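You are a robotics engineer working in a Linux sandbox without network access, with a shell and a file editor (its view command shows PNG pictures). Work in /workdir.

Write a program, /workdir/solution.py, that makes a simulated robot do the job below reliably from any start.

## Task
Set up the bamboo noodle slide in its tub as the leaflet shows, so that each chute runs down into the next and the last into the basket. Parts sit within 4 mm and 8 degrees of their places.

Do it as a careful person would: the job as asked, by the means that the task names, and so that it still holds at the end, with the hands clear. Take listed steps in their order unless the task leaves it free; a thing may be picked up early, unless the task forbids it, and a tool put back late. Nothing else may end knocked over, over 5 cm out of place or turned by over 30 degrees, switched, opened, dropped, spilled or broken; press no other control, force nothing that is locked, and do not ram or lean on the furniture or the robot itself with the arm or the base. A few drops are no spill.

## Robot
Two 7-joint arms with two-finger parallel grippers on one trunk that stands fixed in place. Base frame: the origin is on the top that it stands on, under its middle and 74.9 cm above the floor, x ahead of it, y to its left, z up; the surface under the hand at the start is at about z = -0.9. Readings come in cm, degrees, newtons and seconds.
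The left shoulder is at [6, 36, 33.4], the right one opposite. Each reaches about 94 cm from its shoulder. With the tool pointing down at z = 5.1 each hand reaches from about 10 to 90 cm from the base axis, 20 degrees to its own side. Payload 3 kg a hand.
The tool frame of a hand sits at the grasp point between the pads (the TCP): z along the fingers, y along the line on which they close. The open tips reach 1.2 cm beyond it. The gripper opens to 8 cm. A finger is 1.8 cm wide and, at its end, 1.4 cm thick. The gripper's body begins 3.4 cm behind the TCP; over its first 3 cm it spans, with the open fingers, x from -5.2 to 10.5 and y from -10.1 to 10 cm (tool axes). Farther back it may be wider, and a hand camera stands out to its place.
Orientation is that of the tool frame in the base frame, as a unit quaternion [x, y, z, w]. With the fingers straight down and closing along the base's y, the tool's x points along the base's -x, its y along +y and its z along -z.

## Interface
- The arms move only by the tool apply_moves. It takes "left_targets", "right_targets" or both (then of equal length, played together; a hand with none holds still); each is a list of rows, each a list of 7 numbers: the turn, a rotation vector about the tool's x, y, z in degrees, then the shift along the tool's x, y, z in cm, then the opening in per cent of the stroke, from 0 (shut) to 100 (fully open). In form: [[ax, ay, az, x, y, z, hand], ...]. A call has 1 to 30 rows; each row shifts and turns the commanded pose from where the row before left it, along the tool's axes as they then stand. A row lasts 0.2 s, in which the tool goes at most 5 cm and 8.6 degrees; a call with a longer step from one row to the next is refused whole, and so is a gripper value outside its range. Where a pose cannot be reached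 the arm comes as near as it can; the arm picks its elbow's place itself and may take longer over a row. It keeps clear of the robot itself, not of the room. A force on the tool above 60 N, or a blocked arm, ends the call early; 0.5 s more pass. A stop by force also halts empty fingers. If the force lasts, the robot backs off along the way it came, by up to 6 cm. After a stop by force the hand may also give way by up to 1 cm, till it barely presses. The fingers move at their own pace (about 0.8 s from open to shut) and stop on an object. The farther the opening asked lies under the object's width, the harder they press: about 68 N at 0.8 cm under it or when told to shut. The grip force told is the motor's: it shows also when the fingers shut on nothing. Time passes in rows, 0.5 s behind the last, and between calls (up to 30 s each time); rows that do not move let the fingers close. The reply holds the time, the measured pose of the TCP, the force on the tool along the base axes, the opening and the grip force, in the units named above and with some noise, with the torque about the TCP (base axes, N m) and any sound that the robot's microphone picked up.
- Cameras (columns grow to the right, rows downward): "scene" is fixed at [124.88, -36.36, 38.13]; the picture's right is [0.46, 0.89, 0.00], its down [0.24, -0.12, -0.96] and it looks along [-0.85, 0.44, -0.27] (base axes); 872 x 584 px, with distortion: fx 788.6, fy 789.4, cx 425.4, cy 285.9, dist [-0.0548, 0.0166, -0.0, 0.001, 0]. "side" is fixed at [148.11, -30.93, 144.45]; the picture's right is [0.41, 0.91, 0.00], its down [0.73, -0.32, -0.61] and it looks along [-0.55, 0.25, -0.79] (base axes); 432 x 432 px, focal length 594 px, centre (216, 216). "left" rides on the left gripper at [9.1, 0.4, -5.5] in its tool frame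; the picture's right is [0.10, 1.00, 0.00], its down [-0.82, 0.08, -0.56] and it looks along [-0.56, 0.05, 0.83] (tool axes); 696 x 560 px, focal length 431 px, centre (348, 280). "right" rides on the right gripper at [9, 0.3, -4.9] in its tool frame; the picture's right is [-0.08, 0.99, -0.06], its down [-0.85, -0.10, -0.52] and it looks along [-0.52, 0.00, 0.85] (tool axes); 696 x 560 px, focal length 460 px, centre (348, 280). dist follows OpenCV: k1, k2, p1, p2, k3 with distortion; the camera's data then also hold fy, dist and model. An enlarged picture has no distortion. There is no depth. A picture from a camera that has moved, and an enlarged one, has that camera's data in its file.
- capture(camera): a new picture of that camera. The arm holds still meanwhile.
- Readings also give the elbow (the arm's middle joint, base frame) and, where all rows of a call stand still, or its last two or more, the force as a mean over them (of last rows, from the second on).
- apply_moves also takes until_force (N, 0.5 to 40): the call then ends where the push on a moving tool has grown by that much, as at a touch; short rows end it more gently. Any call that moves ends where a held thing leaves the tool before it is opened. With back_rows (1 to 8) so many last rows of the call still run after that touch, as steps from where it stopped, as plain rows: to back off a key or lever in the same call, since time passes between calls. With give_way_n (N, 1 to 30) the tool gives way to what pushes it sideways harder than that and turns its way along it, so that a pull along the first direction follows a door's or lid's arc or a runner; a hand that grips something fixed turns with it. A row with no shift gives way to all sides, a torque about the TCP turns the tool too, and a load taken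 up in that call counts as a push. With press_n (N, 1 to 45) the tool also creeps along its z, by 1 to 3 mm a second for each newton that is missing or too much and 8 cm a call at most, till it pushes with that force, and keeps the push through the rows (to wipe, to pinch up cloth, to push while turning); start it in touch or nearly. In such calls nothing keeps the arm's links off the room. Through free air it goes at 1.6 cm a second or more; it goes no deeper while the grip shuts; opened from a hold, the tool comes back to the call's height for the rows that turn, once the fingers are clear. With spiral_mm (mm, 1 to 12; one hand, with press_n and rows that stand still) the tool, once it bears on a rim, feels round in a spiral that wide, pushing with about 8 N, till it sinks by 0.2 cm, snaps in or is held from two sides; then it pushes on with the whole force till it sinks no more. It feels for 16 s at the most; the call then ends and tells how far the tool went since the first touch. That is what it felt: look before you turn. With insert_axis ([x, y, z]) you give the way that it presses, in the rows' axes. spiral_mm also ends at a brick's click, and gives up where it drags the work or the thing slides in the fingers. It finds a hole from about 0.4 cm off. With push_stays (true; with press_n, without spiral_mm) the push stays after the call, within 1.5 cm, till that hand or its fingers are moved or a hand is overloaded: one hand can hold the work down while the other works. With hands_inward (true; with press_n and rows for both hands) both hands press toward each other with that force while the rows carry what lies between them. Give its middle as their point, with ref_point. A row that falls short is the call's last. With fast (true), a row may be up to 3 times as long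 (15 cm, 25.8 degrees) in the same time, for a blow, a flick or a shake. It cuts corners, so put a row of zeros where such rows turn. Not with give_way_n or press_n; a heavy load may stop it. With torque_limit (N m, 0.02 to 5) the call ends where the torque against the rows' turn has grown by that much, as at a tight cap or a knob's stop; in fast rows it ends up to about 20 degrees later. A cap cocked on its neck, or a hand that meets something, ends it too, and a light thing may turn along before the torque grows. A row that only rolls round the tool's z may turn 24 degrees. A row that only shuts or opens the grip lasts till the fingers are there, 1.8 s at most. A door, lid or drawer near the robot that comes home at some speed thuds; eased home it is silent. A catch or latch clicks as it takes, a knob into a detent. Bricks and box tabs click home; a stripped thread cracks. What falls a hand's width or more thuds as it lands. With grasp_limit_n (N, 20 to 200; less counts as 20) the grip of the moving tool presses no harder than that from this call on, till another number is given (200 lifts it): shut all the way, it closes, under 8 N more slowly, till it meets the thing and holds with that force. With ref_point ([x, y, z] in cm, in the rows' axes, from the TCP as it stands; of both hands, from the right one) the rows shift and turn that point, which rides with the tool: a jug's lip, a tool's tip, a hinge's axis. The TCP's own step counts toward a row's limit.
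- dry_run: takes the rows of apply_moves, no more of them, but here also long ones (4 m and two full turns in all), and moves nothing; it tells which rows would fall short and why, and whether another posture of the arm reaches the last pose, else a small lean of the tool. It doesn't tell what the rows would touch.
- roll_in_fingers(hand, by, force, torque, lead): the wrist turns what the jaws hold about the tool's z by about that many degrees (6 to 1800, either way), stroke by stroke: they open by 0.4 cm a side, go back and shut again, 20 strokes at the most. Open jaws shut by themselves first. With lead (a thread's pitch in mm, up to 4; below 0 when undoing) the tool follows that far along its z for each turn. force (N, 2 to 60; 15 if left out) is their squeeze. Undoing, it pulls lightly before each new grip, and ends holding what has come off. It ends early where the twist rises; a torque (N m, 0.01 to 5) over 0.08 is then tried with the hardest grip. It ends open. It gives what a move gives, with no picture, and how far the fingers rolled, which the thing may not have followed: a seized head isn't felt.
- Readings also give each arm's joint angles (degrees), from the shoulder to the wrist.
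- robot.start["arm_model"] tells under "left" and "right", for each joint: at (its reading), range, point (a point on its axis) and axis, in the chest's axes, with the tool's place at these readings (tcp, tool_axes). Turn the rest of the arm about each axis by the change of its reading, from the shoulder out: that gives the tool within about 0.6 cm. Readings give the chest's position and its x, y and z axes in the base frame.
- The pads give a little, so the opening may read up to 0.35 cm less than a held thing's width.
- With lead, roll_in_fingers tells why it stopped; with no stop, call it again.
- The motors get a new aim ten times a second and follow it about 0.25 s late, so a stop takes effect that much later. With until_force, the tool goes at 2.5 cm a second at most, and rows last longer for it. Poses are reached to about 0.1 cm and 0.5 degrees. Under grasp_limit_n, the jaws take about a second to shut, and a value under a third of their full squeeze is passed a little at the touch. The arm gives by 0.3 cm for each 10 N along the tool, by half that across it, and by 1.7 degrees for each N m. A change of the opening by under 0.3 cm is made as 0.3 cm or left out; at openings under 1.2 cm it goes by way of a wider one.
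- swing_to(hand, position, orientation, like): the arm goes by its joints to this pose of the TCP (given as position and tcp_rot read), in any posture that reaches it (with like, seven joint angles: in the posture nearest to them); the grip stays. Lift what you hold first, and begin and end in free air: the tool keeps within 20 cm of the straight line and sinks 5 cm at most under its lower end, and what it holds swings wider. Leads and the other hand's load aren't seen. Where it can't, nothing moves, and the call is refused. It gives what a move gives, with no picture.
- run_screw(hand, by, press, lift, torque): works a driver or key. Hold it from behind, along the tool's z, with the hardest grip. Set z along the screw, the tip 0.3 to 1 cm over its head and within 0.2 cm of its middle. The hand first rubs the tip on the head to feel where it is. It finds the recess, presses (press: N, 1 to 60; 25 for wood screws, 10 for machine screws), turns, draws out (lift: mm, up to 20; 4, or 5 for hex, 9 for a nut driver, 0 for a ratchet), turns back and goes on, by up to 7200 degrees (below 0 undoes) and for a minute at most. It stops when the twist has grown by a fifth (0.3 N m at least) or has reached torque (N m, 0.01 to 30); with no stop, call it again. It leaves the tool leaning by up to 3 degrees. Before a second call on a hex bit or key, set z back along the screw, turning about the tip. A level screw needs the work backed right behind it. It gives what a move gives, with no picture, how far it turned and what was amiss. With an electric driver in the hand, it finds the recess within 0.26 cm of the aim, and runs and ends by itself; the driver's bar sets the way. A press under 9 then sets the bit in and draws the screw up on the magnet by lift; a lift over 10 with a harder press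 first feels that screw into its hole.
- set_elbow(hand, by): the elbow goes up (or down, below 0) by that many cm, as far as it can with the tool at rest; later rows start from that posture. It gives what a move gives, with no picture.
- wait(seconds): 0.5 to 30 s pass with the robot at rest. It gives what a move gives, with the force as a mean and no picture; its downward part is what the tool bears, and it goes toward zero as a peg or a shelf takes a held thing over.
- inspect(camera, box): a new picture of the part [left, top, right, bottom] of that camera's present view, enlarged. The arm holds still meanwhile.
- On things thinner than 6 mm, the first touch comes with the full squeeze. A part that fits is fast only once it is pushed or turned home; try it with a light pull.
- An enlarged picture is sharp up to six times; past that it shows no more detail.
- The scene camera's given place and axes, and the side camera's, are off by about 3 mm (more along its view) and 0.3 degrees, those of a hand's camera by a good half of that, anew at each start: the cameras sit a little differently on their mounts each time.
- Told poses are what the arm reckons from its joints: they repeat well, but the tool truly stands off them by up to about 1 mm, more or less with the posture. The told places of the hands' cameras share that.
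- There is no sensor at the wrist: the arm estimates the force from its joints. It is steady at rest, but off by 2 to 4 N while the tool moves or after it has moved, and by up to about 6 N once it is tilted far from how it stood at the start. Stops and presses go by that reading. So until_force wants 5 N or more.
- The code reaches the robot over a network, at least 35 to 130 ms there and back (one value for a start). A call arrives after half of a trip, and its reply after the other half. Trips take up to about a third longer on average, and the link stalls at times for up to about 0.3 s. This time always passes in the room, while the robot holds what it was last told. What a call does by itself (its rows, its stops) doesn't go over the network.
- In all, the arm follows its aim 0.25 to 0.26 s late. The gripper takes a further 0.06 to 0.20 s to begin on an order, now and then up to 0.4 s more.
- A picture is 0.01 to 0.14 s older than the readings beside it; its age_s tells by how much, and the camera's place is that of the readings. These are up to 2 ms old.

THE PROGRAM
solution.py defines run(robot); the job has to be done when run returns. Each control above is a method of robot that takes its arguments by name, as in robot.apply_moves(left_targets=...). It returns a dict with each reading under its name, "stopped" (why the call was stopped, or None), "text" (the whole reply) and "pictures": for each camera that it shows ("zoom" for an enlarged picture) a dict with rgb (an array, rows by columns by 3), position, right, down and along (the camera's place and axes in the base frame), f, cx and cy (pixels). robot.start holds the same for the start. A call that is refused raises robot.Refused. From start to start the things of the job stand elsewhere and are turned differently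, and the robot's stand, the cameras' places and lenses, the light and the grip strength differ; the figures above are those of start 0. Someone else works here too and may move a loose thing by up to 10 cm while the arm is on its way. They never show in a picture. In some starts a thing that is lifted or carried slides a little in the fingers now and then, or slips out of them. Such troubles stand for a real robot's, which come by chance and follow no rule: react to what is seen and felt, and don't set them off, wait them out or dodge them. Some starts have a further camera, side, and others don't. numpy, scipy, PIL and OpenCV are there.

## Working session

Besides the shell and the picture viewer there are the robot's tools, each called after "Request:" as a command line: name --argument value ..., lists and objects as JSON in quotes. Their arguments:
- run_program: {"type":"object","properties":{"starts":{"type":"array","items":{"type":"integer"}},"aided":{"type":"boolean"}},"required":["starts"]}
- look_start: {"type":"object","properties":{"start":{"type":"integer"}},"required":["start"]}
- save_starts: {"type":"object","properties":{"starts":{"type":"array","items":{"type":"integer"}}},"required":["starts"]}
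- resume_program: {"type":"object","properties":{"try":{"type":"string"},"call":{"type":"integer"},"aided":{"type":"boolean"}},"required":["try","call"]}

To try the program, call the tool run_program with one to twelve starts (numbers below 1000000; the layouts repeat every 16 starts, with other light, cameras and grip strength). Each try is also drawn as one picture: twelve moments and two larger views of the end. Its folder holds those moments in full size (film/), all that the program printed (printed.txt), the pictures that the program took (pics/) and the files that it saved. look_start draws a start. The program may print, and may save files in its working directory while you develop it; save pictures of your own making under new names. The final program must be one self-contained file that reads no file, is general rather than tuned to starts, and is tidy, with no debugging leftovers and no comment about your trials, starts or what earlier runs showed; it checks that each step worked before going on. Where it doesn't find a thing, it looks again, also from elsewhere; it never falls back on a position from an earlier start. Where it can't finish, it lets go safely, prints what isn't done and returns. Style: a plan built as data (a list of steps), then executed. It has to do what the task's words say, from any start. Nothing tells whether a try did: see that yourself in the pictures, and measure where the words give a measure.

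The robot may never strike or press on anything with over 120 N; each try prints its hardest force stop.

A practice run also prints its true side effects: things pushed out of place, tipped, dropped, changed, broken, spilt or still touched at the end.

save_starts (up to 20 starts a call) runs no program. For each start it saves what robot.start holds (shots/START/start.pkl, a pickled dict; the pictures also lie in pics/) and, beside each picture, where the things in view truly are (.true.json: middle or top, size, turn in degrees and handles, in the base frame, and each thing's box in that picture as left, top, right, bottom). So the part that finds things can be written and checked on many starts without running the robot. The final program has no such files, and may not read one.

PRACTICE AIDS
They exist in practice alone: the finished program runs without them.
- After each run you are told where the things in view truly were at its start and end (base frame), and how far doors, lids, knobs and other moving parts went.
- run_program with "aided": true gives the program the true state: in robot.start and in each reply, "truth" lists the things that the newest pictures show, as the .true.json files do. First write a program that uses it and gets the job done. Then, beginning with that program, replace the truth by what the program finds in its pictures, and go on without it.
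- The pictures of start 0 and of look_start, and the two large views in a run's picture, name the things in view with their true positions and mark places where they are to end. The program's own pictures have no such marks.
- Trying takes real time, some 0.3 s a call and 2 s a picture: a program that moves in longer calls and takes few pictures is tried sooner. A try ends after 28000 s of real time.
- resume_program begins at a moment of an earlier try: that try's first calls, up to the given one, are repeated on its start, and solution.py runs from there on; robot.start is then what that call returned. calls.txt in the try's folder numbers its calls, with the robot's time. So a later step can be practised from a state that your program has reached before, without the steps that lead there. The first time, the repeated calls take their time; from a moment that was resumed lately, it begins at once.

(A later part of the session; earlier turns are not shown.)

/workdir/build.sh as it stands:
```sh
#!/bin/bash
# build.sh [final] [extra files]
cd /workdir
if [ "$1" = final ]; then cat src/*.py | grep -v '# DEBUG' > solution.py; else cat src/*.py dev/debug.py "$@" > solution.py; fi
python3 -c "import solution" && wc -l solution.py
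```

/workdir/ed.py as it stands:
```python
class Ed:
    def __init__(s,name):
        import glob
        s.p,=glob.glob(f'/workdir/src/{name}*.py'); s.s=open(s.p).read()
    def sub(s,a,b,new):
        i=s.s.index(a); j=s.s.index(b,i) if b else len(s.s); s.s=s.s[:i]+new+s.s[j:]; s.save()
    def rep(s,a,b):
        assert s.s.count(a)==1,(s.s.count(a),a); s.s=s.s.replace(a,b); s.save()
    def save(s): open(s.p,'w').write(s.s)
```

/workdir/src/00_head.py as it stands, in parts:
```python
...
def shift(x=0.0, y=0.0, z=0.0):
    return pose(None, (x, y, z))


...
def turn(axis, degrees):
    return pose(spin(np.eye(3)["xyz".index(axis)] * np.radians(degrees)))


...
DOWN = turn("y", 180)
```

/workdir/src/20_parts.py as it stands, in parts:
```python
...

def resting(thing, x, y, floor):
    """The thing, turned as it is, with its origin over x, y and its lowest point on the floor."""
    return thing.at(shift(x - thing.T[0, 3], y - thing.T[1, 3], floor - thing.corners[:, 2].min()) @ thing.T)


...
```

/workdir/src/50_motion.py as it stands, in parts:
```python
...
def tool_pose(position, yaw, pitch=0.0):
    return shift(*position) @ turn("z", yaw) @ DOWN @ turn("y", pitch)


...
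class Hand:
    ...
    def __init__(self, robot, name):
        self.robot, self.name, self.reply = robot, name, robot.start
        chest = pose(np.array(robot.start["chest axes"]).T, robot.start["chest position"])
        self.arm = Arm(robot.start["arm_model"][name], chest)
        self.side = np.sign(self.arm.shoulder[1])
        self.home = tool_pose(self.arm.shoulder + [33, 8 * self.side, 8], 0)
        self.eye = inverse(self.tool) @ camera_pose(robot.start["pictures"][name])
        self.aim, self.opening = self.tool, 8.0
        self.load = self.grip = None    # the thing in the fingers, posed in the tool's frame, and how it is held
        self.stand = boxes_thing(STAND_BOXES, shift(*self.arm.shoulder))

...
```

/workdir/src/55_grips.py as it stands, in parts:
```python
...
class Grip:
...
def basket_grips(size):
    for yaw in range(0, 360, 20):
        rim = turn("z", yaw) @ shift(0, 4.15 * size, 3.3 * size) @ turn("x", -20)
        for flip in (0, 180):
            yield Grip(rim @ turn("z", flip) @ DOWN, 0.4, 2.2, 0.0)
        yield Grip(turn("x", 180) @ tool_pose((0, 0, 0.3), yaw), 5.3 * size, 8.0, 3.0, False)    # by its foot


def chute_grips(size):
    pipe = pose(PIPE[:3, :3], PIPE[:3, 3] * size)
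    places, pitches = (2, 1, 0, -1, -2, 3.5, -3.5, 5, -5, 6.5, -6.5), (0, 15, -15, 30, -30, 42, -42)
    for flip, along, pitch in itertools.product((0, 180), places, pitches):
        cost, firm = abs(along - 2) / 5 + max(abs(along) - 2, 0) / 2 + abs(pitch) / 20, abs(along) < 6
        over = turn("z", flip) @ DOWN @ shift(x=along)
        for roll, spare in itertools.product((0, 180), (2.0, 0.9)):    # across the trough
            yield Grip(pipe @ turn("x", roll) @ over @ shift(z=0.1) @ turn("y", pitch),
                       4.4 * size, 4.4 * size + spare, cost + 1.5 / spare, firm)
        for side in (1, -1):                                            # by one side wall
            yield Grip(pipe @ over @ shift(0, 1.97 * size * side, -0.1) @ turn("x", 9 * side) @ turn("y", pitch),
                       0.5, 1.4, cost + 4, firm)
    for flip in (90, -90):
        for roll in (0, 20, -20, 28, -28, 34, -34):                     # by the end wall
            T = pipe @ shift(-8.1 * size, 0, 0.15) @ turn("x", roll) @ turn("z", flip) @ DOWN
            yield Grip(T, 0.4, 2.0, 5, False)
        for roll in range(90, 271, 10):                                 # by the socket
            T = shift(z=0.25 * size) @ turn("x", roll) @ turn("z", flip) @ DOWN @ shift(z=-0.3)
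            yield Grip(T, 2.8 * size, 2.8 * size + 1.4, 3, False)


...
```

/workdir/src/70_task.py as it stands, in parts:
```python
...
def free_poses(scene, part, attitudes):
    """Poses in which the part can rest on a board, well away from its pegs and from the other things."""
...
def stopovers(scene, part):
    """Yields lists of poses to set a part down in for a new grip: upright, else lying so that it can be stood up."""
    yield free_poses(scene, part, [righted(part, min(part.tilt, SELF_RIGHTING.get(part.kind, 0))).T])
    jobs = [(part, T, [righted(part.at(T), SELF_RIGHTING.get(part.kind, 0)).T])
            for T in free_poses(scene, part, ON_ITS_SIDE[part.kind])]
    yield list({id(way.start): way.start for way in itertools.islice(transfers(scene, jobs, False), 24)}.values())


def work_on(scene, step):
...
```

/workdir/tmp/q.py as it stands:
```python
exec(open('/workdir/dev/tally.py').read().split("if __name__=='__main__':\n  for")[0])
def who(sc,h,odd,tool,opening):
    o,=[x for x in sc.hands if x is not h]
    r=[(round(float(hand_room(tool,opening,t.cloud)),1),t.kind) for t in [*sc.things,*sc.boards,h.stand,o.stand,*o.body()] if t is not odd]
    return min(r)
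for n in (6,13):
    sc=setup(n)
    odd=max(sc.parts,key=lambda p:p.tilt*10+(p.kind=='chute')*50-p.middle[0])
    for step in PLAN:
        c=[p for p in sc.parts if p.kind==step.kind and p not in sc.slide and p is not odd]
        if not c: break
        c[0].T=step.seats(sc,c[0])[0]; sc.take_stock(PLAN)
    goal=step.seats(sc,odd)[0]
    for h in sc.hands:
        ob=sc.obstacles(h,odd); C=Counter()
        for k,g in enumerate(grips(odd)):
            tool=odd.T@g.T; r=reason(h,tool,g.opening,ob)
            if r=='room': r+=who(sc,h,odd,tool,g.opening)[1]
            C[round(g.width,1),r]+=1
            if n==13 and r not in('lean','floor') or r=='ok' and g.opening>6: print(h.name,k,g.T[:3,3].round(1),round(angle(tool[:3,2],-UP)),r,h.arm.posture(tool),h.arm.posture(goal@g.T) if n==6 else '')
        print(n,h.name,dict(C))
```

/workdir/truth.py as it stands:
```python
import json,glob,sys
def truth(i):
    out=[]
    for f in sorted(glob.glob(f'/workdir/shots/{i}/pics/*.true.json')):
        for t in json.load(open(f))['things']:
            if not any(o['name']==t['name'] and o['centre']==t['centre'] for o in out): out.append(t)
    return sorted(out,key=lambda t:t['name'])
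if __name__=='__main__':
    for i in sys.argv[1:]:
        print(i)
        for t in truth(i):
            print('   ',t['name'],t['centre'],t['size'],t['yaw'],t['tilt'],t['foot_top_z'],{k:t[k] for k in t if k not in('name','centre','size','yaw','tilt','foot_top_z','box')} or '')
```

```bash
cd /workdir && export OMP_NUM_THREADS=1 OPENBLAS_NUM_THREADS=1 && python3 - <<'E'
from ed import Ed
e=Ed('55')
e.rep('''        yield Grip(turn("x", 180) @ tool_pose((0, 0, 0.3), yaw), 5.3 * size, 8.0, 3.0, False)    # by its foot
''','''            yield Grip(turn("x", 180) @ tool_pose((0, 0, 0), yaw, 28) @ turn("z", flip), 6 * size, 8.0, 3.0, False)
''')
e.rep("        for flip in (0, 180):\n","        for flip in (0, 180):    # by the rim, or by the foot\n")
e.rep('''T = shift(z=0.25 * size) @ turn("x", roll) @ turn("z", flip) @ DOWN @ shift(z=-0.3)''','''T = shift(z=0.25 * size) @ turn("x", roll) @ shift(z=0.75 * np.sin(np.radians(roll)) ** 2) \\
                @ turn("z", flip) @ DOWN''')
e=Ed('20')
e.sub('SELF_RIGHTING','def resting','''# Tilts from which a part drops back onto its foot, and attitudes from which it at least doesn't land upside down.
SELF_RIGHTING = {"short": 12, "basket": 25}
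HALF_TURNED = {"basket": [turn("x", 100)], "chute": [turn("x", roll) @ turn("y", -8) for roll in (105, -105)]}


''')
e=Ed('70')
e.rep('''24)}.values())
''','''24)}.values())
    yield free_poses(scene, part, HALF_TURNED.get(part.kind, []))
''')
e=Ed('50')
e.rep("self.home = tool_pose(self.arm.shoulder + [33, 8 * self.side, 8], 0)","self.home = tool_pose(self.arm.shoulder + [26, 23 * self.side, 8], 30 * self.side)")
E
python3 tmp/q.py | grep -v "^right" | tail -22| cut -c1-250
(timeout 450 python3 dev/sim.py 6 15 3 > tmp/a.txt 2>&1 &  timeout 450 python3 dev/sim.py 14 13 -v > tmp/b.txt 2>&1; wait); cat tmp/a.txt tmp/b.txt | grep -v "^Next" | grep -v 'carry strain'
```

```text
left 164 [-5.   0.   4.6] 34 ok [   1.26    9.02    0.    165.06  -16.91   39.94 -183.85] [  47.05    9.63    0.    123.26  -22.44   75.14 -210.02]
left 214 [-6.5  0.   4.8] 34 ok [   2.5     9.69    0.    162.79  -15.34   41.51 -184.31] [  48.15   11.16    0.    120.72  -21.79   76.38 -209.63]
left 382 [-3.5  0.   4.4] 34 ok [ -0.18   8.44   0.   167.25 -18.82  38.36  -3.26] [ 45.89   8.14   0.   125.71 -23.12  73.93 -30.43]
left 432 [-5.   0.   4.6] 34 ok [  1.24   9.02   0.   165.06 -16.93  39.94  -3.85] [ 47.04   9.63   0.   123.26 -22.44  75.14 -30.02]
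left 484 [-6.5  0.   4.8] 34 ok [  2.48   9.69   0.   162.79 -15.35  41.51  -4.32] [ 48.14  11.17   0.   120.72 -21.8   76.38 -29.64]
6 left {(np.float64(4.4), 'j4'): 58, (0.5, 'roomleaflet'): 64, (0.5, 'j4'): 36, (np.float64(4.4), 'roomrobot'): 128, (0.5, 'roomrobot'): 88, (0.5, 'roomboard'): 2, (0.5, 'noik'): 1, (np.float64(4.4), 'lean'): 48, (0.5, 'j7'): 6, (np.float64(4.4), 'ro
6 right {(np.float64(4.4), 'balls'): 44, (0.5, 'roomleaflet'): 64, (0.5, 'noik'): 42, (np.float64(4.4), 'roomrobot'): 130, (0.5, 'roomrobot'): 88, (np.float64(4.4), 'ok'): 22, (0.5, 'roomboard'): 2, (np.float64(4.4), 'lean'): 48, (np.float64(4.4), 'r
left 493 [-8.1  0.   5.4] 48 roomleaflet [  14.55   17.93    0.    177.99 -138.56   58.68   14.27] 
left 495 [-8.1  0.   5.4] 42 roomrobot [   7.12   14.36    0.    177.4  -144.5    50.7    10.26] 
left 497 [ 0.  -0.8  0.3] 14 roomboard [ -33.23   12.73    0.    172.41    3.47    9.37 -173.19] 
left 498 [ 0.  -0.7  0.1] 24 roomboard [ -34.15   14.06    0.    166.14    4.83   24.25 -175.28] 
left 512 [ 0.  -0.8  0.3] 14 roomboard [-33.22  12.73   0.   172.4    3.48   9.38   6.81] 
left 513 [ 0.  -0.7  0.1] 24 roomboard [-34.14  14.06   0.   166.13   4.83  24.26   4.72] 
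left 514 [ 0.  -0.6  0. ] 34 ok [-35.24  17.74   0.   159.26   4.8   37.41   3.94] 
left 515 [ 0.  -0.5 -0. ] 44 roomboard [-36.11  23.04   0.   152.3    4.79  49.06   3.33] 
13 left {(np.float64(4.4), 'lean'): 266, (0.5, 'lean'): 224, (0.4, 'lean'): 8, (0.4, 'floor'): 4, (0.4, 'roomleaflet'): 1, (0.4, 'roomrobot'): 1, (np.float64(2.8), 'roomboard'): 5, (np.float64(2.8), 'floor'): 2, (np.float64(2.8), 'lean'): 8, (np.floa
13 right {(np.float64(4.4), 'lean'): 266, (0.5, 'lean'): 224, (0.4, 'lean'): 8, (0.4, 'floor'): 4, (0.4, 'roomleaflet'): 1, (0.4, 'roomrobot'): 1, (np.float64(2.8), 'roomboard'): 5, (np.float64(2.8), 'floor'): 2, (np.float64(2.8), 'lean'): 8, (np.flo
6 OK 9 rows 1054 slack 24 cpu 7 noroute 0 trouble 0 r:b3.6 l:t3.3 l:m3.4 l:s4.4 l:c3.8 l:c4.0 r:c6.2
15 OK 9 rows 1135 slack 7 cpu 10 noroute 0 trouble 0 r:b3.6 l:t3.2 r:m3.5 r:s8.9 r:s4.1 l:c6.3 l:c6.6 l:c3.6
3 OK 9 rows 1079 slack 11 cpu 10 noroute 0 trouble 0 r:b3.7 l:t3.4 l:m3.5 r:s4.1 l:c4.3 r:c4.4 l:c5.9
14 OK 9 rows 1366 slack 12 cpu 13 noroute 0 trouble 0 r:b3.2 r:t3.3 l:m3.3 r:s3.7 l:c3.9 l:c3.3 l:c8.4 r:c10.6 r:c3.6
   reach right basket [ 57.4 -20.1   2.5] cost 3.2 grip 62 [3.7 2.2 3.4] lean 20 open 2.2 
   reach right tall [ 47.9 -32.5   9.8] cost 3.3 grip 0 [-0.  -0.  16.2] lean 0 open 6.2 
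   reach left medium [ 43.5 -23.3   6.8] cost 3.3 grip 0 [-0.  -0.  10.1] lean 0 open 6.2 
   reach right short [ 61.4 -38.5   3.8] cost 3.7 grip 360 [-0.  0.  4.] lean 0 open 6.2 
   reach left chute [63.3 35.3  3.5] cost 3.9 grip 24 [-1.   0.   4.3] lean 8 open 6.6 
   reach left chute [53.5 33.6  3.5] cost 3.3 grip 226 [ 2.  -0.   3.9] lean 8 open 6.6 
   reach left chute [36.5 31.8  1.7] cost 8.4 grip 455 [ 0.  -0.8  0.3] lean 14 open 4.3 STOPOVER
   reach right chute [ 42.8 -27.8   2.3] cost 10.6 grip 453 [-8.4  0.   5.6] lean 42 open 2.0 STOPOVER
   reach right chute [ 44.  -31.3   3.4] cost 3.6 grip 0 [-2.   0.   4.4] lean 8 open 6.6 
The slide is set up.
13 OK 9 rows 1367 slack 11 cpu 15 noroute 0 trouble 0 r:b3.5 l:t3.7 r:m3.6 r:s4.0 l:c3.8 l:c4.6 l:c15.0 r:c9.9 r:c3.2
   reach right basket [57.6 -8.5  2. ] cost 3.5 grip 64 [2.7 3.2 3.3] lean 20 open 2.2 
   reach left tall [ 37.7 -15.1   9. ] cost 3.7 grip 198 [ 0.  -0.  15.6] lean 0 open 6.0 
   reach right medium [37.7 -8.4  6. ] cost 3.6 grip 216 [0.  0.  9.7] lean 0 open 6.0 
   reach right short [ 59.2 -16.7   3.2] cost 4.0 grip 36 [-0.  -0.   3.9] lean 1 open 6.0 
   reach left chute [52.6 44.5  3. ] cost 3.8 grip 24 [-1.   0.   4.1] lean 8 open 6.4 
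   reach left chute [39.  47.5  3. ] cost 4.6 grip 244 [ 2.  -0.   3.7] lean 8 open 6.4 
   reach left chute [23.2 47.   1.1] cost 15.0 grip 514 [ 0.  -0.6  0. ] lean 34 open 4.2 STOPOVER
   reach right chute [ 47.4 -14.5   1.8] cost 9.9 grip 495 [-8.1  0.   5.4] lean 42 open 2.0 STOPOVER
   reach right chute [ 49.8 -18.1   2.8] cost 3.2 grip 0 [-2.   0.   4.3] lean 8 open 6.4 
The slide is set up.
```

```bash
cd /workdir && ./build.sh
```

```text
1504 solution.py
```

Request:
run_program --starts '[32,35,38,45,46,63]'

```text
start 32: the program ran to its end; ended at 1555 s after 736 calls; force stops 0; side effects: none; picture: runs/010_start32/film.png
truly, at the start (base frame, cm): noodle tub middle [44.0, 12.1, 0.6], turned 108.0 degrees; catch basket middle [60.2, -10.0, 1.8], turned 65.0 degrees; short bamboo post middle [60.7, -23.4, 2.9], turned 82.0 degrees; bamboo chute middle [49.3, 42.2, 2.7], turned 134.0 degrees; medium bamboo post middle [44.4, -8.7, 5.8], turned -104.0 degrees; bamboo chute middle [44.3, 37.5, 2.7], turned -55.0 degrees; tall bamboo post middle [52.0, -17.7, 8.6], turned -9.0 degrees; bamboo chute middle [30.1, 37.9, 2.7], turned 171.0 degrees; chute board middle [43.5, 39.7, -0.2], turned 114.0 degrees; bamboo post board middle [56.4, -13.9, -0.5], turned 111.0 degrees; noodle slide leaflet middle [20.2, -0.5, 12.3], turned 112.0 degrees
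truly, at the end (base frame, cm): noodle tub middle [44.0, 12.0, 0.6], turned 107.0 degrees; catch basket middle [51.8, 6.6, 2.3], turned -165.0 degrees; short bamboo post middle [60.7, -23.4, 2.9], turned 82.0 degrees; bamboo chute middle [49.3, 42.2, 2.7], turned 134.0 degrees; medium bamboo post middle [30.9, 28.3, 0.8], turned -143.0 degrees; bamboo chute middle [44.3, 37.5, 2.7], turned -55.0 degrees; tall bamboo post middle [37.4, 8.4, 9.1], turned 17.0 degrees; bamboo chute middle [30.1, 37.9, 2.7], turned 171.0 degrees
.13 37.43  2.83] yaw -55.2 tilt 0.1
         tall 0.64 [37.24  8.33  9.11] yaw 16.5 tilt 0.2
         basket 0.64 [51.63  6.52  2.29] yaw -1.9 tilt 0.8
         chute 0.59 [30.04 37.82  2.91] yaw 171.1 tilt 0.3
         short 0.50 [ 60.57 -23.43   3.04] yaw 171.3 tilt 0.3
Next: medium post onto its peg.
Looking again: no hand can get at the medium post.
      [31 survey t=1306 cpu=339] tub 0.76 [43.85 11.96  0.75] yaw 107.4 tilt 0.0
         leaflet 0.64 [21.96  0.22 12.55] yaw 22.2 tilt 0.0
         medium 0.70 [30.77 28.27  0.98] yaw -143.8 tilt 90.0
         chute 0.67 [49.17 42.11  2.83] yaw 133.5 tilt 0.1
         chute 0.66 [44.13 37.43  2.83] yaw -55.1 tilt 0.1
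         basket 0.65 [51.64  6.52  2.29] yaw 0.8 tilt 0.8
         tall 0.65 [37.25  8.33  9.11] yaw 17.3 tilt 0.2
         chute 0.59 [30.03 37.81  2.9 ] yaw 171.1 tilt 0.2
         short 0.50 [ 60.58 -23.42   3.04] yaw 170.4 tilt 0.5
Next: medium post onto its peg.
Looking again: no hand can get at the medium post.
      [32 survey t=1414 cpu=373] tub 0.75 [43.85 11.96  0.75] yaw 107.4 tilt 0.0
         leaflet 0.63 [21.95  0.21 12.53] yaw 22.2 tilt 0.0
         medium 0.70 [30.77 28.27  0.96] yaw 46.8 tilt 89.9
         chute 0.66 [49.18 42.12  2.83] yaw 133.5 tilt 0.2
         chute 0.65 [44.13 37.43  2.83] yaw -55.2 tilt 0.0
         tall 0.64 [37.25  8.33  9.12] yaw 17.4 tilt 0.2
         basket 0.64 [51.64  6.52  2.3 ] yaw -0.2 tilt 0.8
         chute 0.59 [30.03 37.82  2.9 ] yaw 171.0 tilt 0.4
         short 0.49 [ 60.58 -23.44   3.03] yaw 172.5 tilt 0.3
Next: medium post onto its peg.
Looking again: no hand can get at the medium post.
      [33 survey t=1524 cpu=407] tub 0.76 [43.84 11.96  0.73] yaw 107.4 tilt 0.0
         leaflet 0.64 [21.95  0.21 12.54] yaw 22.2 tilt 0.0
         medium 0.72 [30.77 28.25  0.94] yaw -129.3 tilt 90.2
         chute 0.69 [49.17 42.11  2.83] yaw 133.5 tilt 0.2
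         chute 0.66 [44.13 37.43  2.83] yaw -55.2 tilt 0.1
         tall 0.64 [37.24  8.34  9.1 ] yaw 16.4 tilt 0.2
         basket 0.63 [51.63  6.52  2.28] yaw 2.5 tilt 0.8
         chute 0.58 [30.02 37.82  2.88] yaw 171.0 tilt 0.4
         short 0.50 [ 60.58 -23.43   3.05] yaw 171.2 tilt 0.1
Next: medium post onto its peg.
Looking again: no hand can get at the medium post.
Not done: medium post onto its peg; short post onto its peg; chute onto the short post, running into the basket; chute onto the medium post, running into the low chute; chute onto the tall post, running into the middle chute

start 35: the program ran to its end; ended at 464 s after 284 calls; force stops 0; side effects: none; picture: runs/010_start35/film.png
truly, at the start (base frame, cm): noodle tub middle [47.7, 17.2, 0.6], turned 99.0 degrees; catch basket middle [46.5, -17.1, 1.8], turned -120.0 degrees; short bamboo post middle [57.7, -20.5, 2.9], turned -145.0 degrees; bamboo chute middle [46.6, 51.2, 2.7], turned 120.0 degrees; medium bamboo post middle [39.2, -1.3, 5.8], turned 5.0 degrees; bamboo chute middle [38.5, 45.4, 2.7], turned -67.0 degrees; tall bamboo post middle [47.1, -3.7, 8.6], turned 63.0 degrees; bamboo chute middle [30.5, 39.7, 2.7], turned -75.0 degrees; bamboo post board middle [50.1, -11.4, -0.6], turned 81.0 degrees; chute board middle [38.5, 45.4, -0.2], turned 113.0 degrees
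truly, at the end (base frame, cm): noodle tub middle [47.7, 17.2, 0.6], turned 99.0 degrees; catch basket middle [54.6, 10.8, 2.2], turned 96.0 degrees; short bamboo post middle [54.1, 20.3, 3.3], turned -170.0 degrees; bamboo chute middle [54.1, 20.4, 8.0], turned -81.0 degrees; medium bamboo post middle [44.4, 24.1, 6.2], turned -81.0 degrees; bamboo chute middle [40.7, 14.4, 19.4], turned 99.0 degrees; tall bamboo post middle [40.7, 14.5, 9.0], turned 98.0 degrees; bamboo chute middle [44.3, 24.1, 13.7], turned 9.0 degrees; chute board middle [38.5, 45.4, -0.2], turned 113.0 degrees
2 -0.01] [ 0.1 -0.  -0.2]
   at [0.06 0.01 0.12] deg 0.3
      [26 close t=393 cpu=57] chute 0.85 [44.34 24.05 13.9 ] yaw 9.5 tilt 0.1 | tub 0.78 [47.67 17.19  0.83] yaw 99.3 tilt 0.0
   left at [ 0.07 -0.06  0.11] deg 0.3
Next: chute onto the tall post, running into the middle chute.
   reach left chute [38.4 45.5  2.8] cost 5.9 grip 4 [-2.   0.   4.1] lean 23 open 6.3 
      [27 close t=410 cpu=58] chute 0.74 [38.44 45.4   2.9 ] yaw -66.8 tilt 0.4 | tub 0.78 [47.67 17.19  0.83] yaw 99.3 tilt 0.0
      unmoved [('tub', 0.78), ('leaflet', 0.6), ('chute', 0.74), ('basket', 0.67), ('tall', 0.87), ('medium', 0.91), ('short', 0.85), ('chute', 0.77), ('chute', 0.85)]
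      settle [-0.07 -0.04 -0.23]
      settle [-0.07 -0.05 -0.11]
      settle [ 0.    0.05 -0.09]
   gripped 4.24 4.31 score 0.69 miss [-0.01  0.01  0.01]
   carry strain 2.9 rows 45 top 31
      [28 close t=433 cpu=60] chute 0.86 [40.71 14.26 21.4 ] yaw 99.0 tilt 0.9 | tub 0.80 [47.55 17.21  0.69] yaw 99.2 tilt 0.0
      in hand moved [-0.05  0.    0.13] [-0.3 -0.2 -0.4]
   at [-0.07 -0.08  1.84] deg 0.9
      settle [0.06 0.05 0.23]
      settle [0.06 0.07 0.11]
      settle [ 0.04 -0.03  0.06]
   touched True [0.11 0.02 1.16] [-0.8, 0.6, 1.3]
      [29 close t=439 cpu=61] chute 0.86 [40.87 14.32 20.7 ] yaw 98.9 tilt 0.6 | tub 0.83 [47.58 17.2   0.66] yaw 99.2 tilt 0.0
      in hand moved [ 0.03 -0.    0.04] [-0.1  0.1  0.1]
   at [ 0.12 -0.02  1.14] deg 0.7
      settle [0.1  0.03 0.02]
      settle [0.1  0.03 0.02]
      settle [-0.01 -0.03 -0.08]
   touched True [ 0.11 -0.    1.14] [-2.0, 0.2, 0.8]
      [30 close t=447 cpu=62] chute 0.85 [40.85 14.36 20.7 ] yaw 99.4 tilt 0.2 | tub 0.83 [47.57 17.2   0.66] yaw 99.1 tilt 0.0
      in hand moved [ 0.01 -0.    0.01] [ 0.  -0.   0.1]
   at [ 0.12 -0.02  1.14] deg 0.2
      settle [ 0.11 -0.04  0.01]
      settle [0.   0.01 0.02]
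   touched True [ 0.01 -0.09 -0.12] [-0.4, 0.7, -0.3]
      [31 close t=454 cpu=63] chute 0.83 [40.74 14.32 19.41] yaw 99.4 tilt 0.4 | tub 0.83 [47.58 17.23  0.63] yaw 99.2 tilt 0.0
      in hand moved [-0.06  0.01  0.01] [-0.1 -0.  -0.1]
   at [-0.03 -0.05 -0.15] deg 0.4
      [32 close t=458 cpu=63] chute 0.86 [40.61 14.42 19.5 ] yaw 99.4 tilt 0.2 | tub 0.79 [47.5  17.21  0.74] yaw 99.1 tilt 0.0
   left at [-0.15  0.05 -0.06] deg 0.2
      unmoved [('tub', 0.79), ('leaflet', 0.6), ('basket', 0.67), ('tall', 0.87), ('medium', 0.93), ('short', 0.96), ('chute', 0.84), ('chute', 0.86), ('chute', 0.81)]
The slide is set up.

start 38: the program ran to its end; ended at 1469 s after 766 calls; force stops 0; side effects: none; picture: runs/010_start38/film.png
truly, at the start (base frame, cm): noodle tub middle [49.6, 13.6, 0.8], turned 92.0 degrees; catch basket middle [65.0, -14.8, 2.0], turned 35.0 degrees; short bamboo post middle [45.5, -28.3, 3.1], turned -123.0 degrees; bamboo chute middle [60.4, 41.9, 2.8], turned 88.0 degrees; medium bamboo post middle [44.0, -12.7, 6.0], turned 141.0 degrees; bamboo chute middle [49.4, 41.8, 2.8], turned -93.0 degrees; tall bamboo post middle [50.6, -10.5, 8.9], turned 78.0 degrees; bamboo chute middle [22.7, 39.2, 2.1], turned 158.0 degrees; bamboo post board middle [55.2, -17.8, -0.4], turned 102.0 degrees; chute board middle [51.8, 42.4, -0.1], turned 88.0 degrees
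truly, at the end (base frame, cm): noodle tub middle [49.2, 13.7, 0.8], turned 93.0 degrees; catch basket middle [55.5, 6.4, 2.4], turned 148.0 degrees; short bamboo post middle [56.1, 16.2, 3.5], turned -177.0 degrees; bamboo chute middle [56.1, 16.3, 8.3], turned -87.0 degrees; medium bamboo post middle [46.7, 21.1, 6.4], turned 3.0 degrees; bamboo chute middle [46.6, 21.1, 14.1], turned 4.0 degrees; tall bamboo post middle [41.8, 11.8, 9.3], turned 95.0 degrees; bamboo chute middle [46.7, -14.2, 2.9], turned 90.0 degrees
ped 4.39 4.39 score 0.63 miss [-0.06 -0.05 -0.01]
   carry strain 1.2 rows 20 top 27
      [51 tubmoved t=1291 cpu=237] chute 0.00 [41.75 11.7  22.07] yaw 92.8 tilt 0.1 | tub 0.00 [49.22 13.58  0.81] yaw 93.0 tilt 0.0 | leaflet 0.62 [21.48  6.03 12.64] yaw 10.5 tilt 0.0 | medium 0.92 [46.71 20.96  6.47] yaw 1.7 tilt 0.2 | chute 0.68 [46.6  20.98 14.17] yaw 3.4 tilt 0.0 | short 0.88 [56.12 16.04  3.58] yaw -177.7 tilt 0.3 | chute 0.57 [56.15 16.16  8.33] yaw -87.0 tilt 0.2 | basket 0.61 [55.53  6.21  2.34] yaw 8.3 tilt 0.6 | tall 0.50 [41.79 11.71  9.33] yaw 4.4 tilt 0.0
Looking again: the tub is no longer where it was.
   carry strain 1.3 rows 24 top 34
      [52 survey t=1394 cpu=266] tub 0.70 [49.28 13.64  0.81] yaw 92.9 tilt 0.0
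         leaflet 0.68 [21.5   6.02 12.65] yaw 10.5 tilt 0.0
         medium 0.92 [46.77 21.01  6.47] yaw 1.7 tilt 0.2
         chute 0.74 [46.66 21.04 14.19] yaw 3.4 tilt 0.1
         short 0.88 [56.18 16.09  3.58] yaw -177.7 tilt 0.3
         chute 0.54 [56.2  16.2   8.36] yaw -87.0 tilt 0.2
         basket 0.60 [55.58  6.26  2.37] yaw 9.1 tilt 0.4
         chute 0.54 [ 46.79 -14.24   2.99] yaw 90.6 tilt 5.6
         tall 0.49 [41.84 11.76  9.35] yaw 2.4 tilt 0.1
Next: chute onto the tall post, running into the middle chute.
   reach right chute [ 46.8 -14.2   3. ] cost 3.4 grip 0 [-2.   0.   4.2] lean 10 open 6.4 
      [53 close t=1429 cpu=267] chute 0.76 [ 46.58 -14.18   2.89] yaw 89.9 tilt 0.5 | tub 0.70 [49.28 13.64  0.81] yaw 92.9 tilt 0.0
      unmoved [('tub', 0.7), ('leaflet', 0.61), ('medium', 0.93), ('chute', 0.71), ('short', 0.87), ('chute', 0.56), ('basket', 0.6), ('chute', 0.73), ('tall', 0.49)]
      settle [-0.11  0.1   0.04]
      settle [-0.03  0.05  0.04]
      settle [-0.03  0.05 -0.06]
   gripped 4.39 4.39 score 0.61 miss [ 0.06  0.02 -0.01]
   carry strain 1.2 rows 20 top 27
      [54 tubmoved t=1446 cpu=268] chute 0.00 [41.98 11.66 22.08] yaw 92.9 tilt 0.1 | tub 0.00 [49.21 13.59  0.78] yaw 92.9 tilt 0.0 | leaflet 0.61 [21.5   6.02 12.65] yaw 10.5 tilt 0.0 | medium 0.93 [46.7  20.97  6.45] yaw 1.7 tilt 0.2 | chute 0.71 [46.6  21.   14.16] yaw 3.4 tilt 0.1 | short 0.87 [56.12 16.04  3.55] yaw -177.7 tilt 0.3 | chute 0.56 [56.14 16.15  8.34] yaw -87.0 tilt 0.2 | basket 0.60 [55.52  6.22  2.35] yaw 9.1 tilt 0.4 | tall 0.49 [41.78 11.71  9.32] yaw 2.4 tilt 0.1
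Looking again: the tub is no longer where it was.
   carry strain 1.3 rows 24 top 34
Not done: chute onto the tall post, running into the middle chute

start 45: the program ran to its end; ended at 1620 s after 708 calls; force stops 0; side effects: none; picture: runs/010_start45/film.png
truly, at the start (base frame, cm): noodle tub middle [43.0, 15.4, 0.8], turned 108.0 degrees; catch basket middle [57.5, -8.5, 2.0], turned -23.0 degrees; short bamboo post middle [59.2, -16.8, 3.2], turned -86.0 degrees; bamboo chute middle [52.6, 44.5, 3.0], turned 79.0 degrees; medium bamboo post middle [37.6, -8.5, 6.1], turned 150.0 degrees; bamboo chute middle [39.0, 47.5, 3.0], turned 93.0 degrees; tall bamboo post middle [37.7, -15.1, 9.0], turned 84.0 degrees; bamboo chute middle [24.0, 47.7, 1.4], turned 136.0 degrees; bamboo post board middle [48.4, -11.9, -0.4], turned 103.0 degrees; noodle slide leaflet middle [17.8, 4.5, 12.5], turned 105.0 degrees
truly, at the end (base frame, cm): noodle tub middle [43.0, 15.4, 0.8], turned 108.0 degrees; catch basket middle [51.1, 10.0, 2.5], turned 37.0 degrees; short bamboo post middle [59.2, -16.8, 3.2], turned -86.0 degrees; bamboo chute middle [52.6, 44.5, 3.0], turned 79.0 degrees; medium bamboo post middle [37.6, -8.5, 6.1], turned 150.0 degrees; bamboo chute middle [39.0, 47.5, 3.0], turned 93.0 degrees; tall bamboo post middle [37.7, -15.1, 9.0], turned 84.0 degrees; bamboo chute middle [24.0, 47.7, 1.4], turned 136.0 degrees; chute board middle [40.7, 45.7, 0.0], turned 99.0 degrees
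7.49  3.11] yaw 92.6 tilt 0.5
         short 0.63 [ 59.22 -16.75   3.22] yaw 2.3 tilt 0.2
Next: tall post onto its peg.
   reach left tall [ 37.7 -15.1   9.1] cost 3.7 grip 324 [-0.   0.  15.6] lean 0 open 6.0 
      [36 close t=1475 cpu=274] tall 0.83 [ 37.59 -15.09   9.12] yaw -6.3 tilt 0.1 | tub 0.86 [42.95 15.48  0.88] yaw 107.6 tilt 0.0
      [37 moved t=1475 cpu=274] tub 0.63 [42.95 15.48  0.88] yaw 107.6 tilt 0.0 | leaflet 0.57 [19.78  5.   12.68] yaw 15.3 tilt 0.0 | basket 0.67 [51.06 10.07  2.5 ] yaw 4.8 tilt 0.4 | tall 0.92 [ 37.59 -15.09   9.12] yaw -6.3 tilt 0.1 | medium 0.66 [37.63 -8.47  6.19] yaw -29.8 tilt 0.1 | chute 0.41 [23.97 47.73  1.61] yaw 135.7 tilt 69.6 | chute 0.22 [52.54 44.54  3.04] yaw 79.1 tilt 1.0 | chute 0.66 [38.88 47.49  3.11] yaw 92.6 tilt 0.5 | short 0.63 [ 59.22 -16.75   3.22] yaw 2.3 tilt 0.2
Looking again: the chute is no longer where it was.
      [38 survey t=1572 cpu=298] tub 0.86 [42.95 15.48  0.87] yaw 107.7 tilt 0.0
         leaflet 0.72 [19.78  5.01 12.68] yaw 15.4 tilt 0.0
         basket 0.74 [51.06 10.06  2.5 ] yaw 4.0 tilt 0.5
         tall 0.71 [ 37.67 -15.12   9.13] yaw -6.9 tilt 0.1
         medium 0.71 [37.64 -8.47  6.21] yaw -29.9 tilt 0.2
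         chute 0.67 [52.54 44.53  3.05] yaw 79.0 tilt 0.8
         chute 0.67 [23.97 47.74  1.59] yaw 135.6 tilt 69.3
         chute 0.66 [38.88 47.49  3.08] yaw 92.5 tilt 0.7
         short 0.63 [ 59.22 -16.74   3.22] yaw 1.8 tilt 0.3
Next: tall post onto its peg.
   reach left tall [ 37.7 -15.1   9.1] cost 3.7 grip 0 [-0.  -0.  15.6] lean 0 open 6.0 
      [39 close t=1605 cpu=299] tall 0.88 [ 37.63 -15.12   9.11] yaw -6.6 tilt 0.2 | tub 0.86 [42.95 15.48  0.87] yaw 107.7 tilt 0.0
      [40 moved t=1605 cpu=300] tub 0.62 [42.95 15.48  0.87] yaw 107.7 tilt 0.0 | leaflet 0.57 [19.78  5.01 12.68] yaw 15.4 tilt 0.0 | basket 0.66 [51.06 10.06  2.5 ] yaw 4.0 tilt 0.5 | tall 0.91 [ 37.63 -15.12   9.11] yaw -6.6 tilt 0.2 | medium 0.71 [37.64 -8.47  6.21] yaw -29.9 tilt 0.2 | chute 0.22 [52.54 44.53  3.05] yaw 79.0 tilt 0.8 | chute 0.67 [23.97 47.74  1.59] yaw 135.6 tilt 69.3 | chute 0.66 [38.88 47.49  3.08] yaw 92.5 tilt 0.7 | short 0.63 [ 59.22 -16.74   3.22] yaw 1.8 tilt 0.3
Looking again: the chute is no longer where it was.
Not done: tall post onto its peg; medium post onto its peg; short post onto its peg; chute onto the short post, running into the basket; chute onto the medium post, running into the low chute; chute onto the tall post, running into the middle chute

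start 46: the program ran to its end; ended at 1042 s after 571 calls; force stops 0; side effects: none; picture: runs/010_start46/film.png
truly, at the start (base frame, cm): noodle tub middle [50.3, 1.4, 1.5], turned 83.0 degrees; catch basket middle [57.5, -20.1, 2.7], turned 34.0 degrees; short bamboo post middle [61.4, -38.5, 3.9], turned 71.0 degrees; bamboo chute middle [63.4, 35.3, 3.7], turned 78.0 degrees; medium bamboo post middle [43.5, -23.3, 6.9], turned -100.0 degrees; bamboo chute middle [53.6, 33.6, 3.7], turned 104.0 degrees; tall bamboo post middle [48.0, -32.5, 10.0], turned 159.0 degrees; bamboo chute middle [37.0, 32.0, 1.8], turned 102.0 degrees; bamboo post board middle [53.2, -27.4, 0.2], turned 79.0 degrees
truly, at the end (base frame, cm): noodle tub middle [50.3, 1.4, 1.5], turned 83.0 degrees; catch basket middle [55.4, -7.3, 3.2], turned 93.0 degrees; short bamboo post middle [57.8, 2.6, 4.4], turned 83.0 degrees; bamboo chute middle [57.9, 2.7, 9.3], turned -97.0 degrees; medium bamboo post middle [49.1, 9.4, 7.4], turned -96.0 degrees; bamboo chute middle [48.9, 9.4, 15.4], turned -7.0 degrees; tall bamboo post middle [42.3, 0.8, 10.4], turned 173.0 degrees; bamboo chute middle [45.2, -26.0, 3.6], turned 91.0 degrees
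     settle [-0.    0.   -0.03]
   touched False [ 0.05 -0.01  0.  ] [-2.1, -0.5, 3.0]
      [47 tubmoved t=869 cpu=123] chute 0.00 [42.31  0.68 21.47] yaw 83.1 tilt 0.3 | tub 0.00 [50.29  1.41  1.44] yaw 82.9 tilt 0.0 | leaflet 0.59 [23.63  3.72 13.23] yaw 8.2 tilt 0.0 | medium 0.79 [49.11  9.42  7.37] yaw -7.4 tilt 0.1 | chute 0.70 [48.99  9.42 15.42] yaw -7.1 tilt 0.2 | short 0.73 [57.83  2.68  4.35] yaw -6.8 tilt 0.3 | chute 0.54 [57.91  2.72  9.32] yaw -97.1 tilt 0.2 | basket 0.62 [55.45 -7.27  3.15] yaw 0.3 tilt 0.5 | tall 0.72 [42.31  0.79 10.4 ] yaw -7.8 tilt 0.2
Looking again: the tub is no longer where it was.
   carry strain 1.7 rows 20 top 30
      [48 survey t=970 cpu=143] tub 0.79 [50.24  1.43  1.44] yaw 82.9 tilt 0.0
         leaflet 0.77 [23.62  3.73 13.23] yaw 8.1 tilt 0.0
         medium 0.79 [49.05  9.45  7.37] yaw -7.4 tilt 0.1
         chute 0.75 [48.94  9.45 15.45] yaw -7.1 tilt 0.1
         short 0.73 [57.78  2.71  4.35] yaw -6.8 tilt 0.3
         chute 0.56 [57.85  2.76  9.34] yaw -97.0 tilt 0.2
         chute 0.72 [ 45.1  -25.91   3.62] yaw 89.8 tilt 0.3
         basket 0.63 [55.41 -7.25  3.14] yaw 1.3 tilt 0.2
         tall 0.62 [42.26  0.87 10.41] yaw -5.6 tilt 0.1
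Next: chute onto the tall post, running into the middle chute.
   reach left chute [ 45.1 -25.9   3.6] cost 3.6 grip 226 [ 2.  -0.   3.9] lean 8 open 6.6 
      [49 close t=1000 cpu=144] chute 0.82 [ 45.12 -25.94   3.59] yaw 89.8 tilt 0.2 | tub 0.79 [50.24  1.43  1.44] yaw 82.9 tilt 0.0
      unmoved [('tub', 0.79), ('leaflet', 0.77), ('medium', 0.79), ('chute', 0.64), ('short', 0.73), ('chute', 0.57), ('chute', 0.73), ('basket', 0.65), ('tall', 0.74)]
      settle [-0.24 -0.08  0.1 ]
      settle [-0.1  -0.04  0.09]
      settle [-0.12 -0.03 -0.02]
   gripped 4.6 4.6 score 0.74 miss [-0.03  0.05 -0.06]
   carry strain 1.3 rows 17 top 28
      [50 tubmoved t=1016 cpu=145] chute 0.00 [42.14  0.68 23.56] yaw 83.3 tilt 0.2 | tub 0.00 [50.27  1.42  1.44] yaw 83.0 tilt 0.0 | leaflet 0.77 [23.62  3.73 13.23] yaw 8.1 tilt 0.0 | medium 0.79 [49.06  9.43  7.37] yaw -7.3 tilt 0.1 | chute 0.64 [48.95  9.44 15.44] yaw -7.0 tilt 0.1 | short 0.73 [57.8   2.71  4.35] yaw -6.8 tilt 0.3 | chute 0.57 [57.88  2.76  9.34] yaw -97.0 tilt 0.2 | basket 0.65 [55.44 -7.25  3.14] yaw 1.3 tilt 0.2 | tall 0.74 [42.28  0.85 10.4 ] yaw -5.5 tilt 0.1
Looking again: the tub is no longer where it was.
   carry strain 1.7 rows 19 top 28
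Not done: chute onto the tall post, running into the middle chute

start 63: the program ran to its end; ended at 850 s after 492 calls; force stops 0; side effects: none; picture: runs/010_start63/film.png
truly, at the start (base frame, cm): noodle tub middle [51.0, 8.3, 1.3], turned 78.0 degrees; catch basket middle [59.5, -19.6, 2.6], turned -18.0 degrees; short bamboo post middle [69.0, -34.2, 1.5], turned 37.0 degrees; bamboo chute middle [55.1, 40.9, 3.4], turned 94.0 degrees; medium bamboo post middle [49.1, -21.3, 6.6], turned -84.0 degrees; bamboo chute middle [48.7, 39.8, 3.4], turned 99.0 degrees; tall bamboo post middle [48.1, -12.4, 9.5], turned -174.0 degrees; bamboo chute middle [37.1, 41.3, 3.4], turned -72.0 degrees; bamboo post board middle [54.5, -20.3, 0.1], turned 89.0 degrees; noodle slide leaflet middle [21.0, 8.8, 13.0], turned 96.0 degrees; chute board middle [48.7, 39.9, 0.5], turned 99.0 degrees
truly, at the end (base frame, cm): noodle tub middle [51.0, 8.3, 1.3], turned 78.0 degrees; catch basket middle [55.3, -0.4, 3.0], turned 102.0 degrees; short bamboo post middle [58.3, 9.0, 4.1], turned -11.0 degrees; bamboo chute middle [50.3, 16.2, 14.7], turned -12.0 degrees; medium bamboo post middle [50.4, 16.1, 7.0], turned -101.0 degrees; bamboo chute middle [43.3, 8.3, 20.5], turned 79.0 degrees; tall bamboo post middle [43.3, 8.4, 9.9], turned 169.0 degrees; bamboo chute middle [58.4, 9.1, 8.9], turned -101.0 degrees
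 0.69), ('chute', 0.81)]
      settle [ 0.18 -0.04  0.1 ]
      settle [ 0.1   0.04 -0.02]
      settle [ 0.05 -0.04  0.02]
   gripped 0.41 0.4 score 0.86 miss [-0.01  0.    0.01]
   carry strain 2.4 rows 37 top 12
      [39 close t=782 cpu=116] chute 0.82 [ 47.13 -25.71   5.5 ] yaw -179.7 tilt 0.6 | tub 0.83 [50.93  8.28  1.23] yaw 78.4 tilt 0.0
      in hand moved [-0.05 -0.01  0.1 ] [-0.   0.4 -0.3]
   at [-0.01  0.07  2.14] deg 0.7
      settle [ 0.05 -0.08  0.01]
      settle [-0.04 -0.01  0.02]
   touched True [0.08 0.01 0.12] [0.4, 0.2, 0.6]
      [40 close t=788 cpu=116] chute 0.83 [ 47.21 -25.74   3.48] yaw 180.0 tilt 0.5 | tub 0.83 [50.93  8.28  1.23] yaw 78.4 tilt 0.0
      in hand moved [-0.03 -0.02  0.06] [-0.2 -0.5  0. ]
   at [0.09 0.09 0.12] deg 0.5
      [41 close t=791 cpu=117] chute 0.88 [ 47.15 -25.74   3.47] yaw 179.8 tilt 0.0 | tub 0.83 [50.93  8.28  1.23] yaw 78.4 tilt 0.0
   left at [0.04 0.07 0.11] deg 0.1
Next: chute onto the tall post, running into the middle chute.
   reach left chute [ 47.2 -25.7   3.5] cost 3.7 grip 244 [ 2.  -0.   3.7] lean 8 open 6.4 
      [42 close t=811 cpu=117] chute 0.76 [ 46.98 -25.78   3.47] yaw 179.7 tilt 0.1 | tub 0.83 [50.93  8.28  1.23] yaw 78.4 tilt 0.0
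      unmoved [('tub', 0.83), ('leaflet', 0.8), ('medium', 0.78), ('chute', 0.59), ('short', 0.78), ('chute', 0.45), ('basket', 0.72), ('tall', 0.78), ('chute', 0.76)]
      settle [ 0.02 -0.06 -0.05]
      settle [ 0.02 -0.07 -0.04]
      settle [-0.    0.09 -0.04]
   gripped 4.4 4.41 score 0.71 miss [ 0.   -0.   -0.05]
   carry strain 1.8 rows 33 top 27
      [43 close t=831 cpu=119] chute 0.75 [43.2   8.21 22.52] yaw 78.4 tilt 0.3 | tub 0.83 [50.92  8.35  1.24] yaw 78.3 tilt 0.0
      in hand moved [ 0.01  0.01 -0.02] [ 0.5 -0.2  0.1]
   at [-0.08 -0.01  2.08] deg 0.3
      settle [0.09 0.01 0.11]
      settle [-0.01  0.   -0.01]
   touched True [0.03 0.01 0.1 ] [-0.9, 0.0, 0.6]
      [44 close t=837 cpu=120] chute 0.72 [43.29  8.22 20.5 ] yaw 78.5 tilt 0.3 | tub 0.81 [50.94  8.34  1.24] yaw 78.3 tilt 0.0
      in hand moved [-0.02 -0.01  0.05] [-0.   0.1 -0.2]
   at [ 0.02 -0.02  0.05] deg 0.3
      [45 close t=841 cpu=120] chute 0.77 [43.29  8.27 20.44] yaw 78.6 tilt 0.2 | tub 0.85 [50.91  8.36  1.21] yaw 78.3 tilt 0.0
   left at [ 0.01  0.04 -0.  ] deg 0.4
      unmoved [('tub', 0.85), ('leaflet', 0.8), ('medium', 0.78), ('chute', 0.76), ('short', 0.78), ('chute', 0.6), ('basket', 0.74), ('tall', 0.95), ('chute', 0.71)]
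The slide is set up.
```

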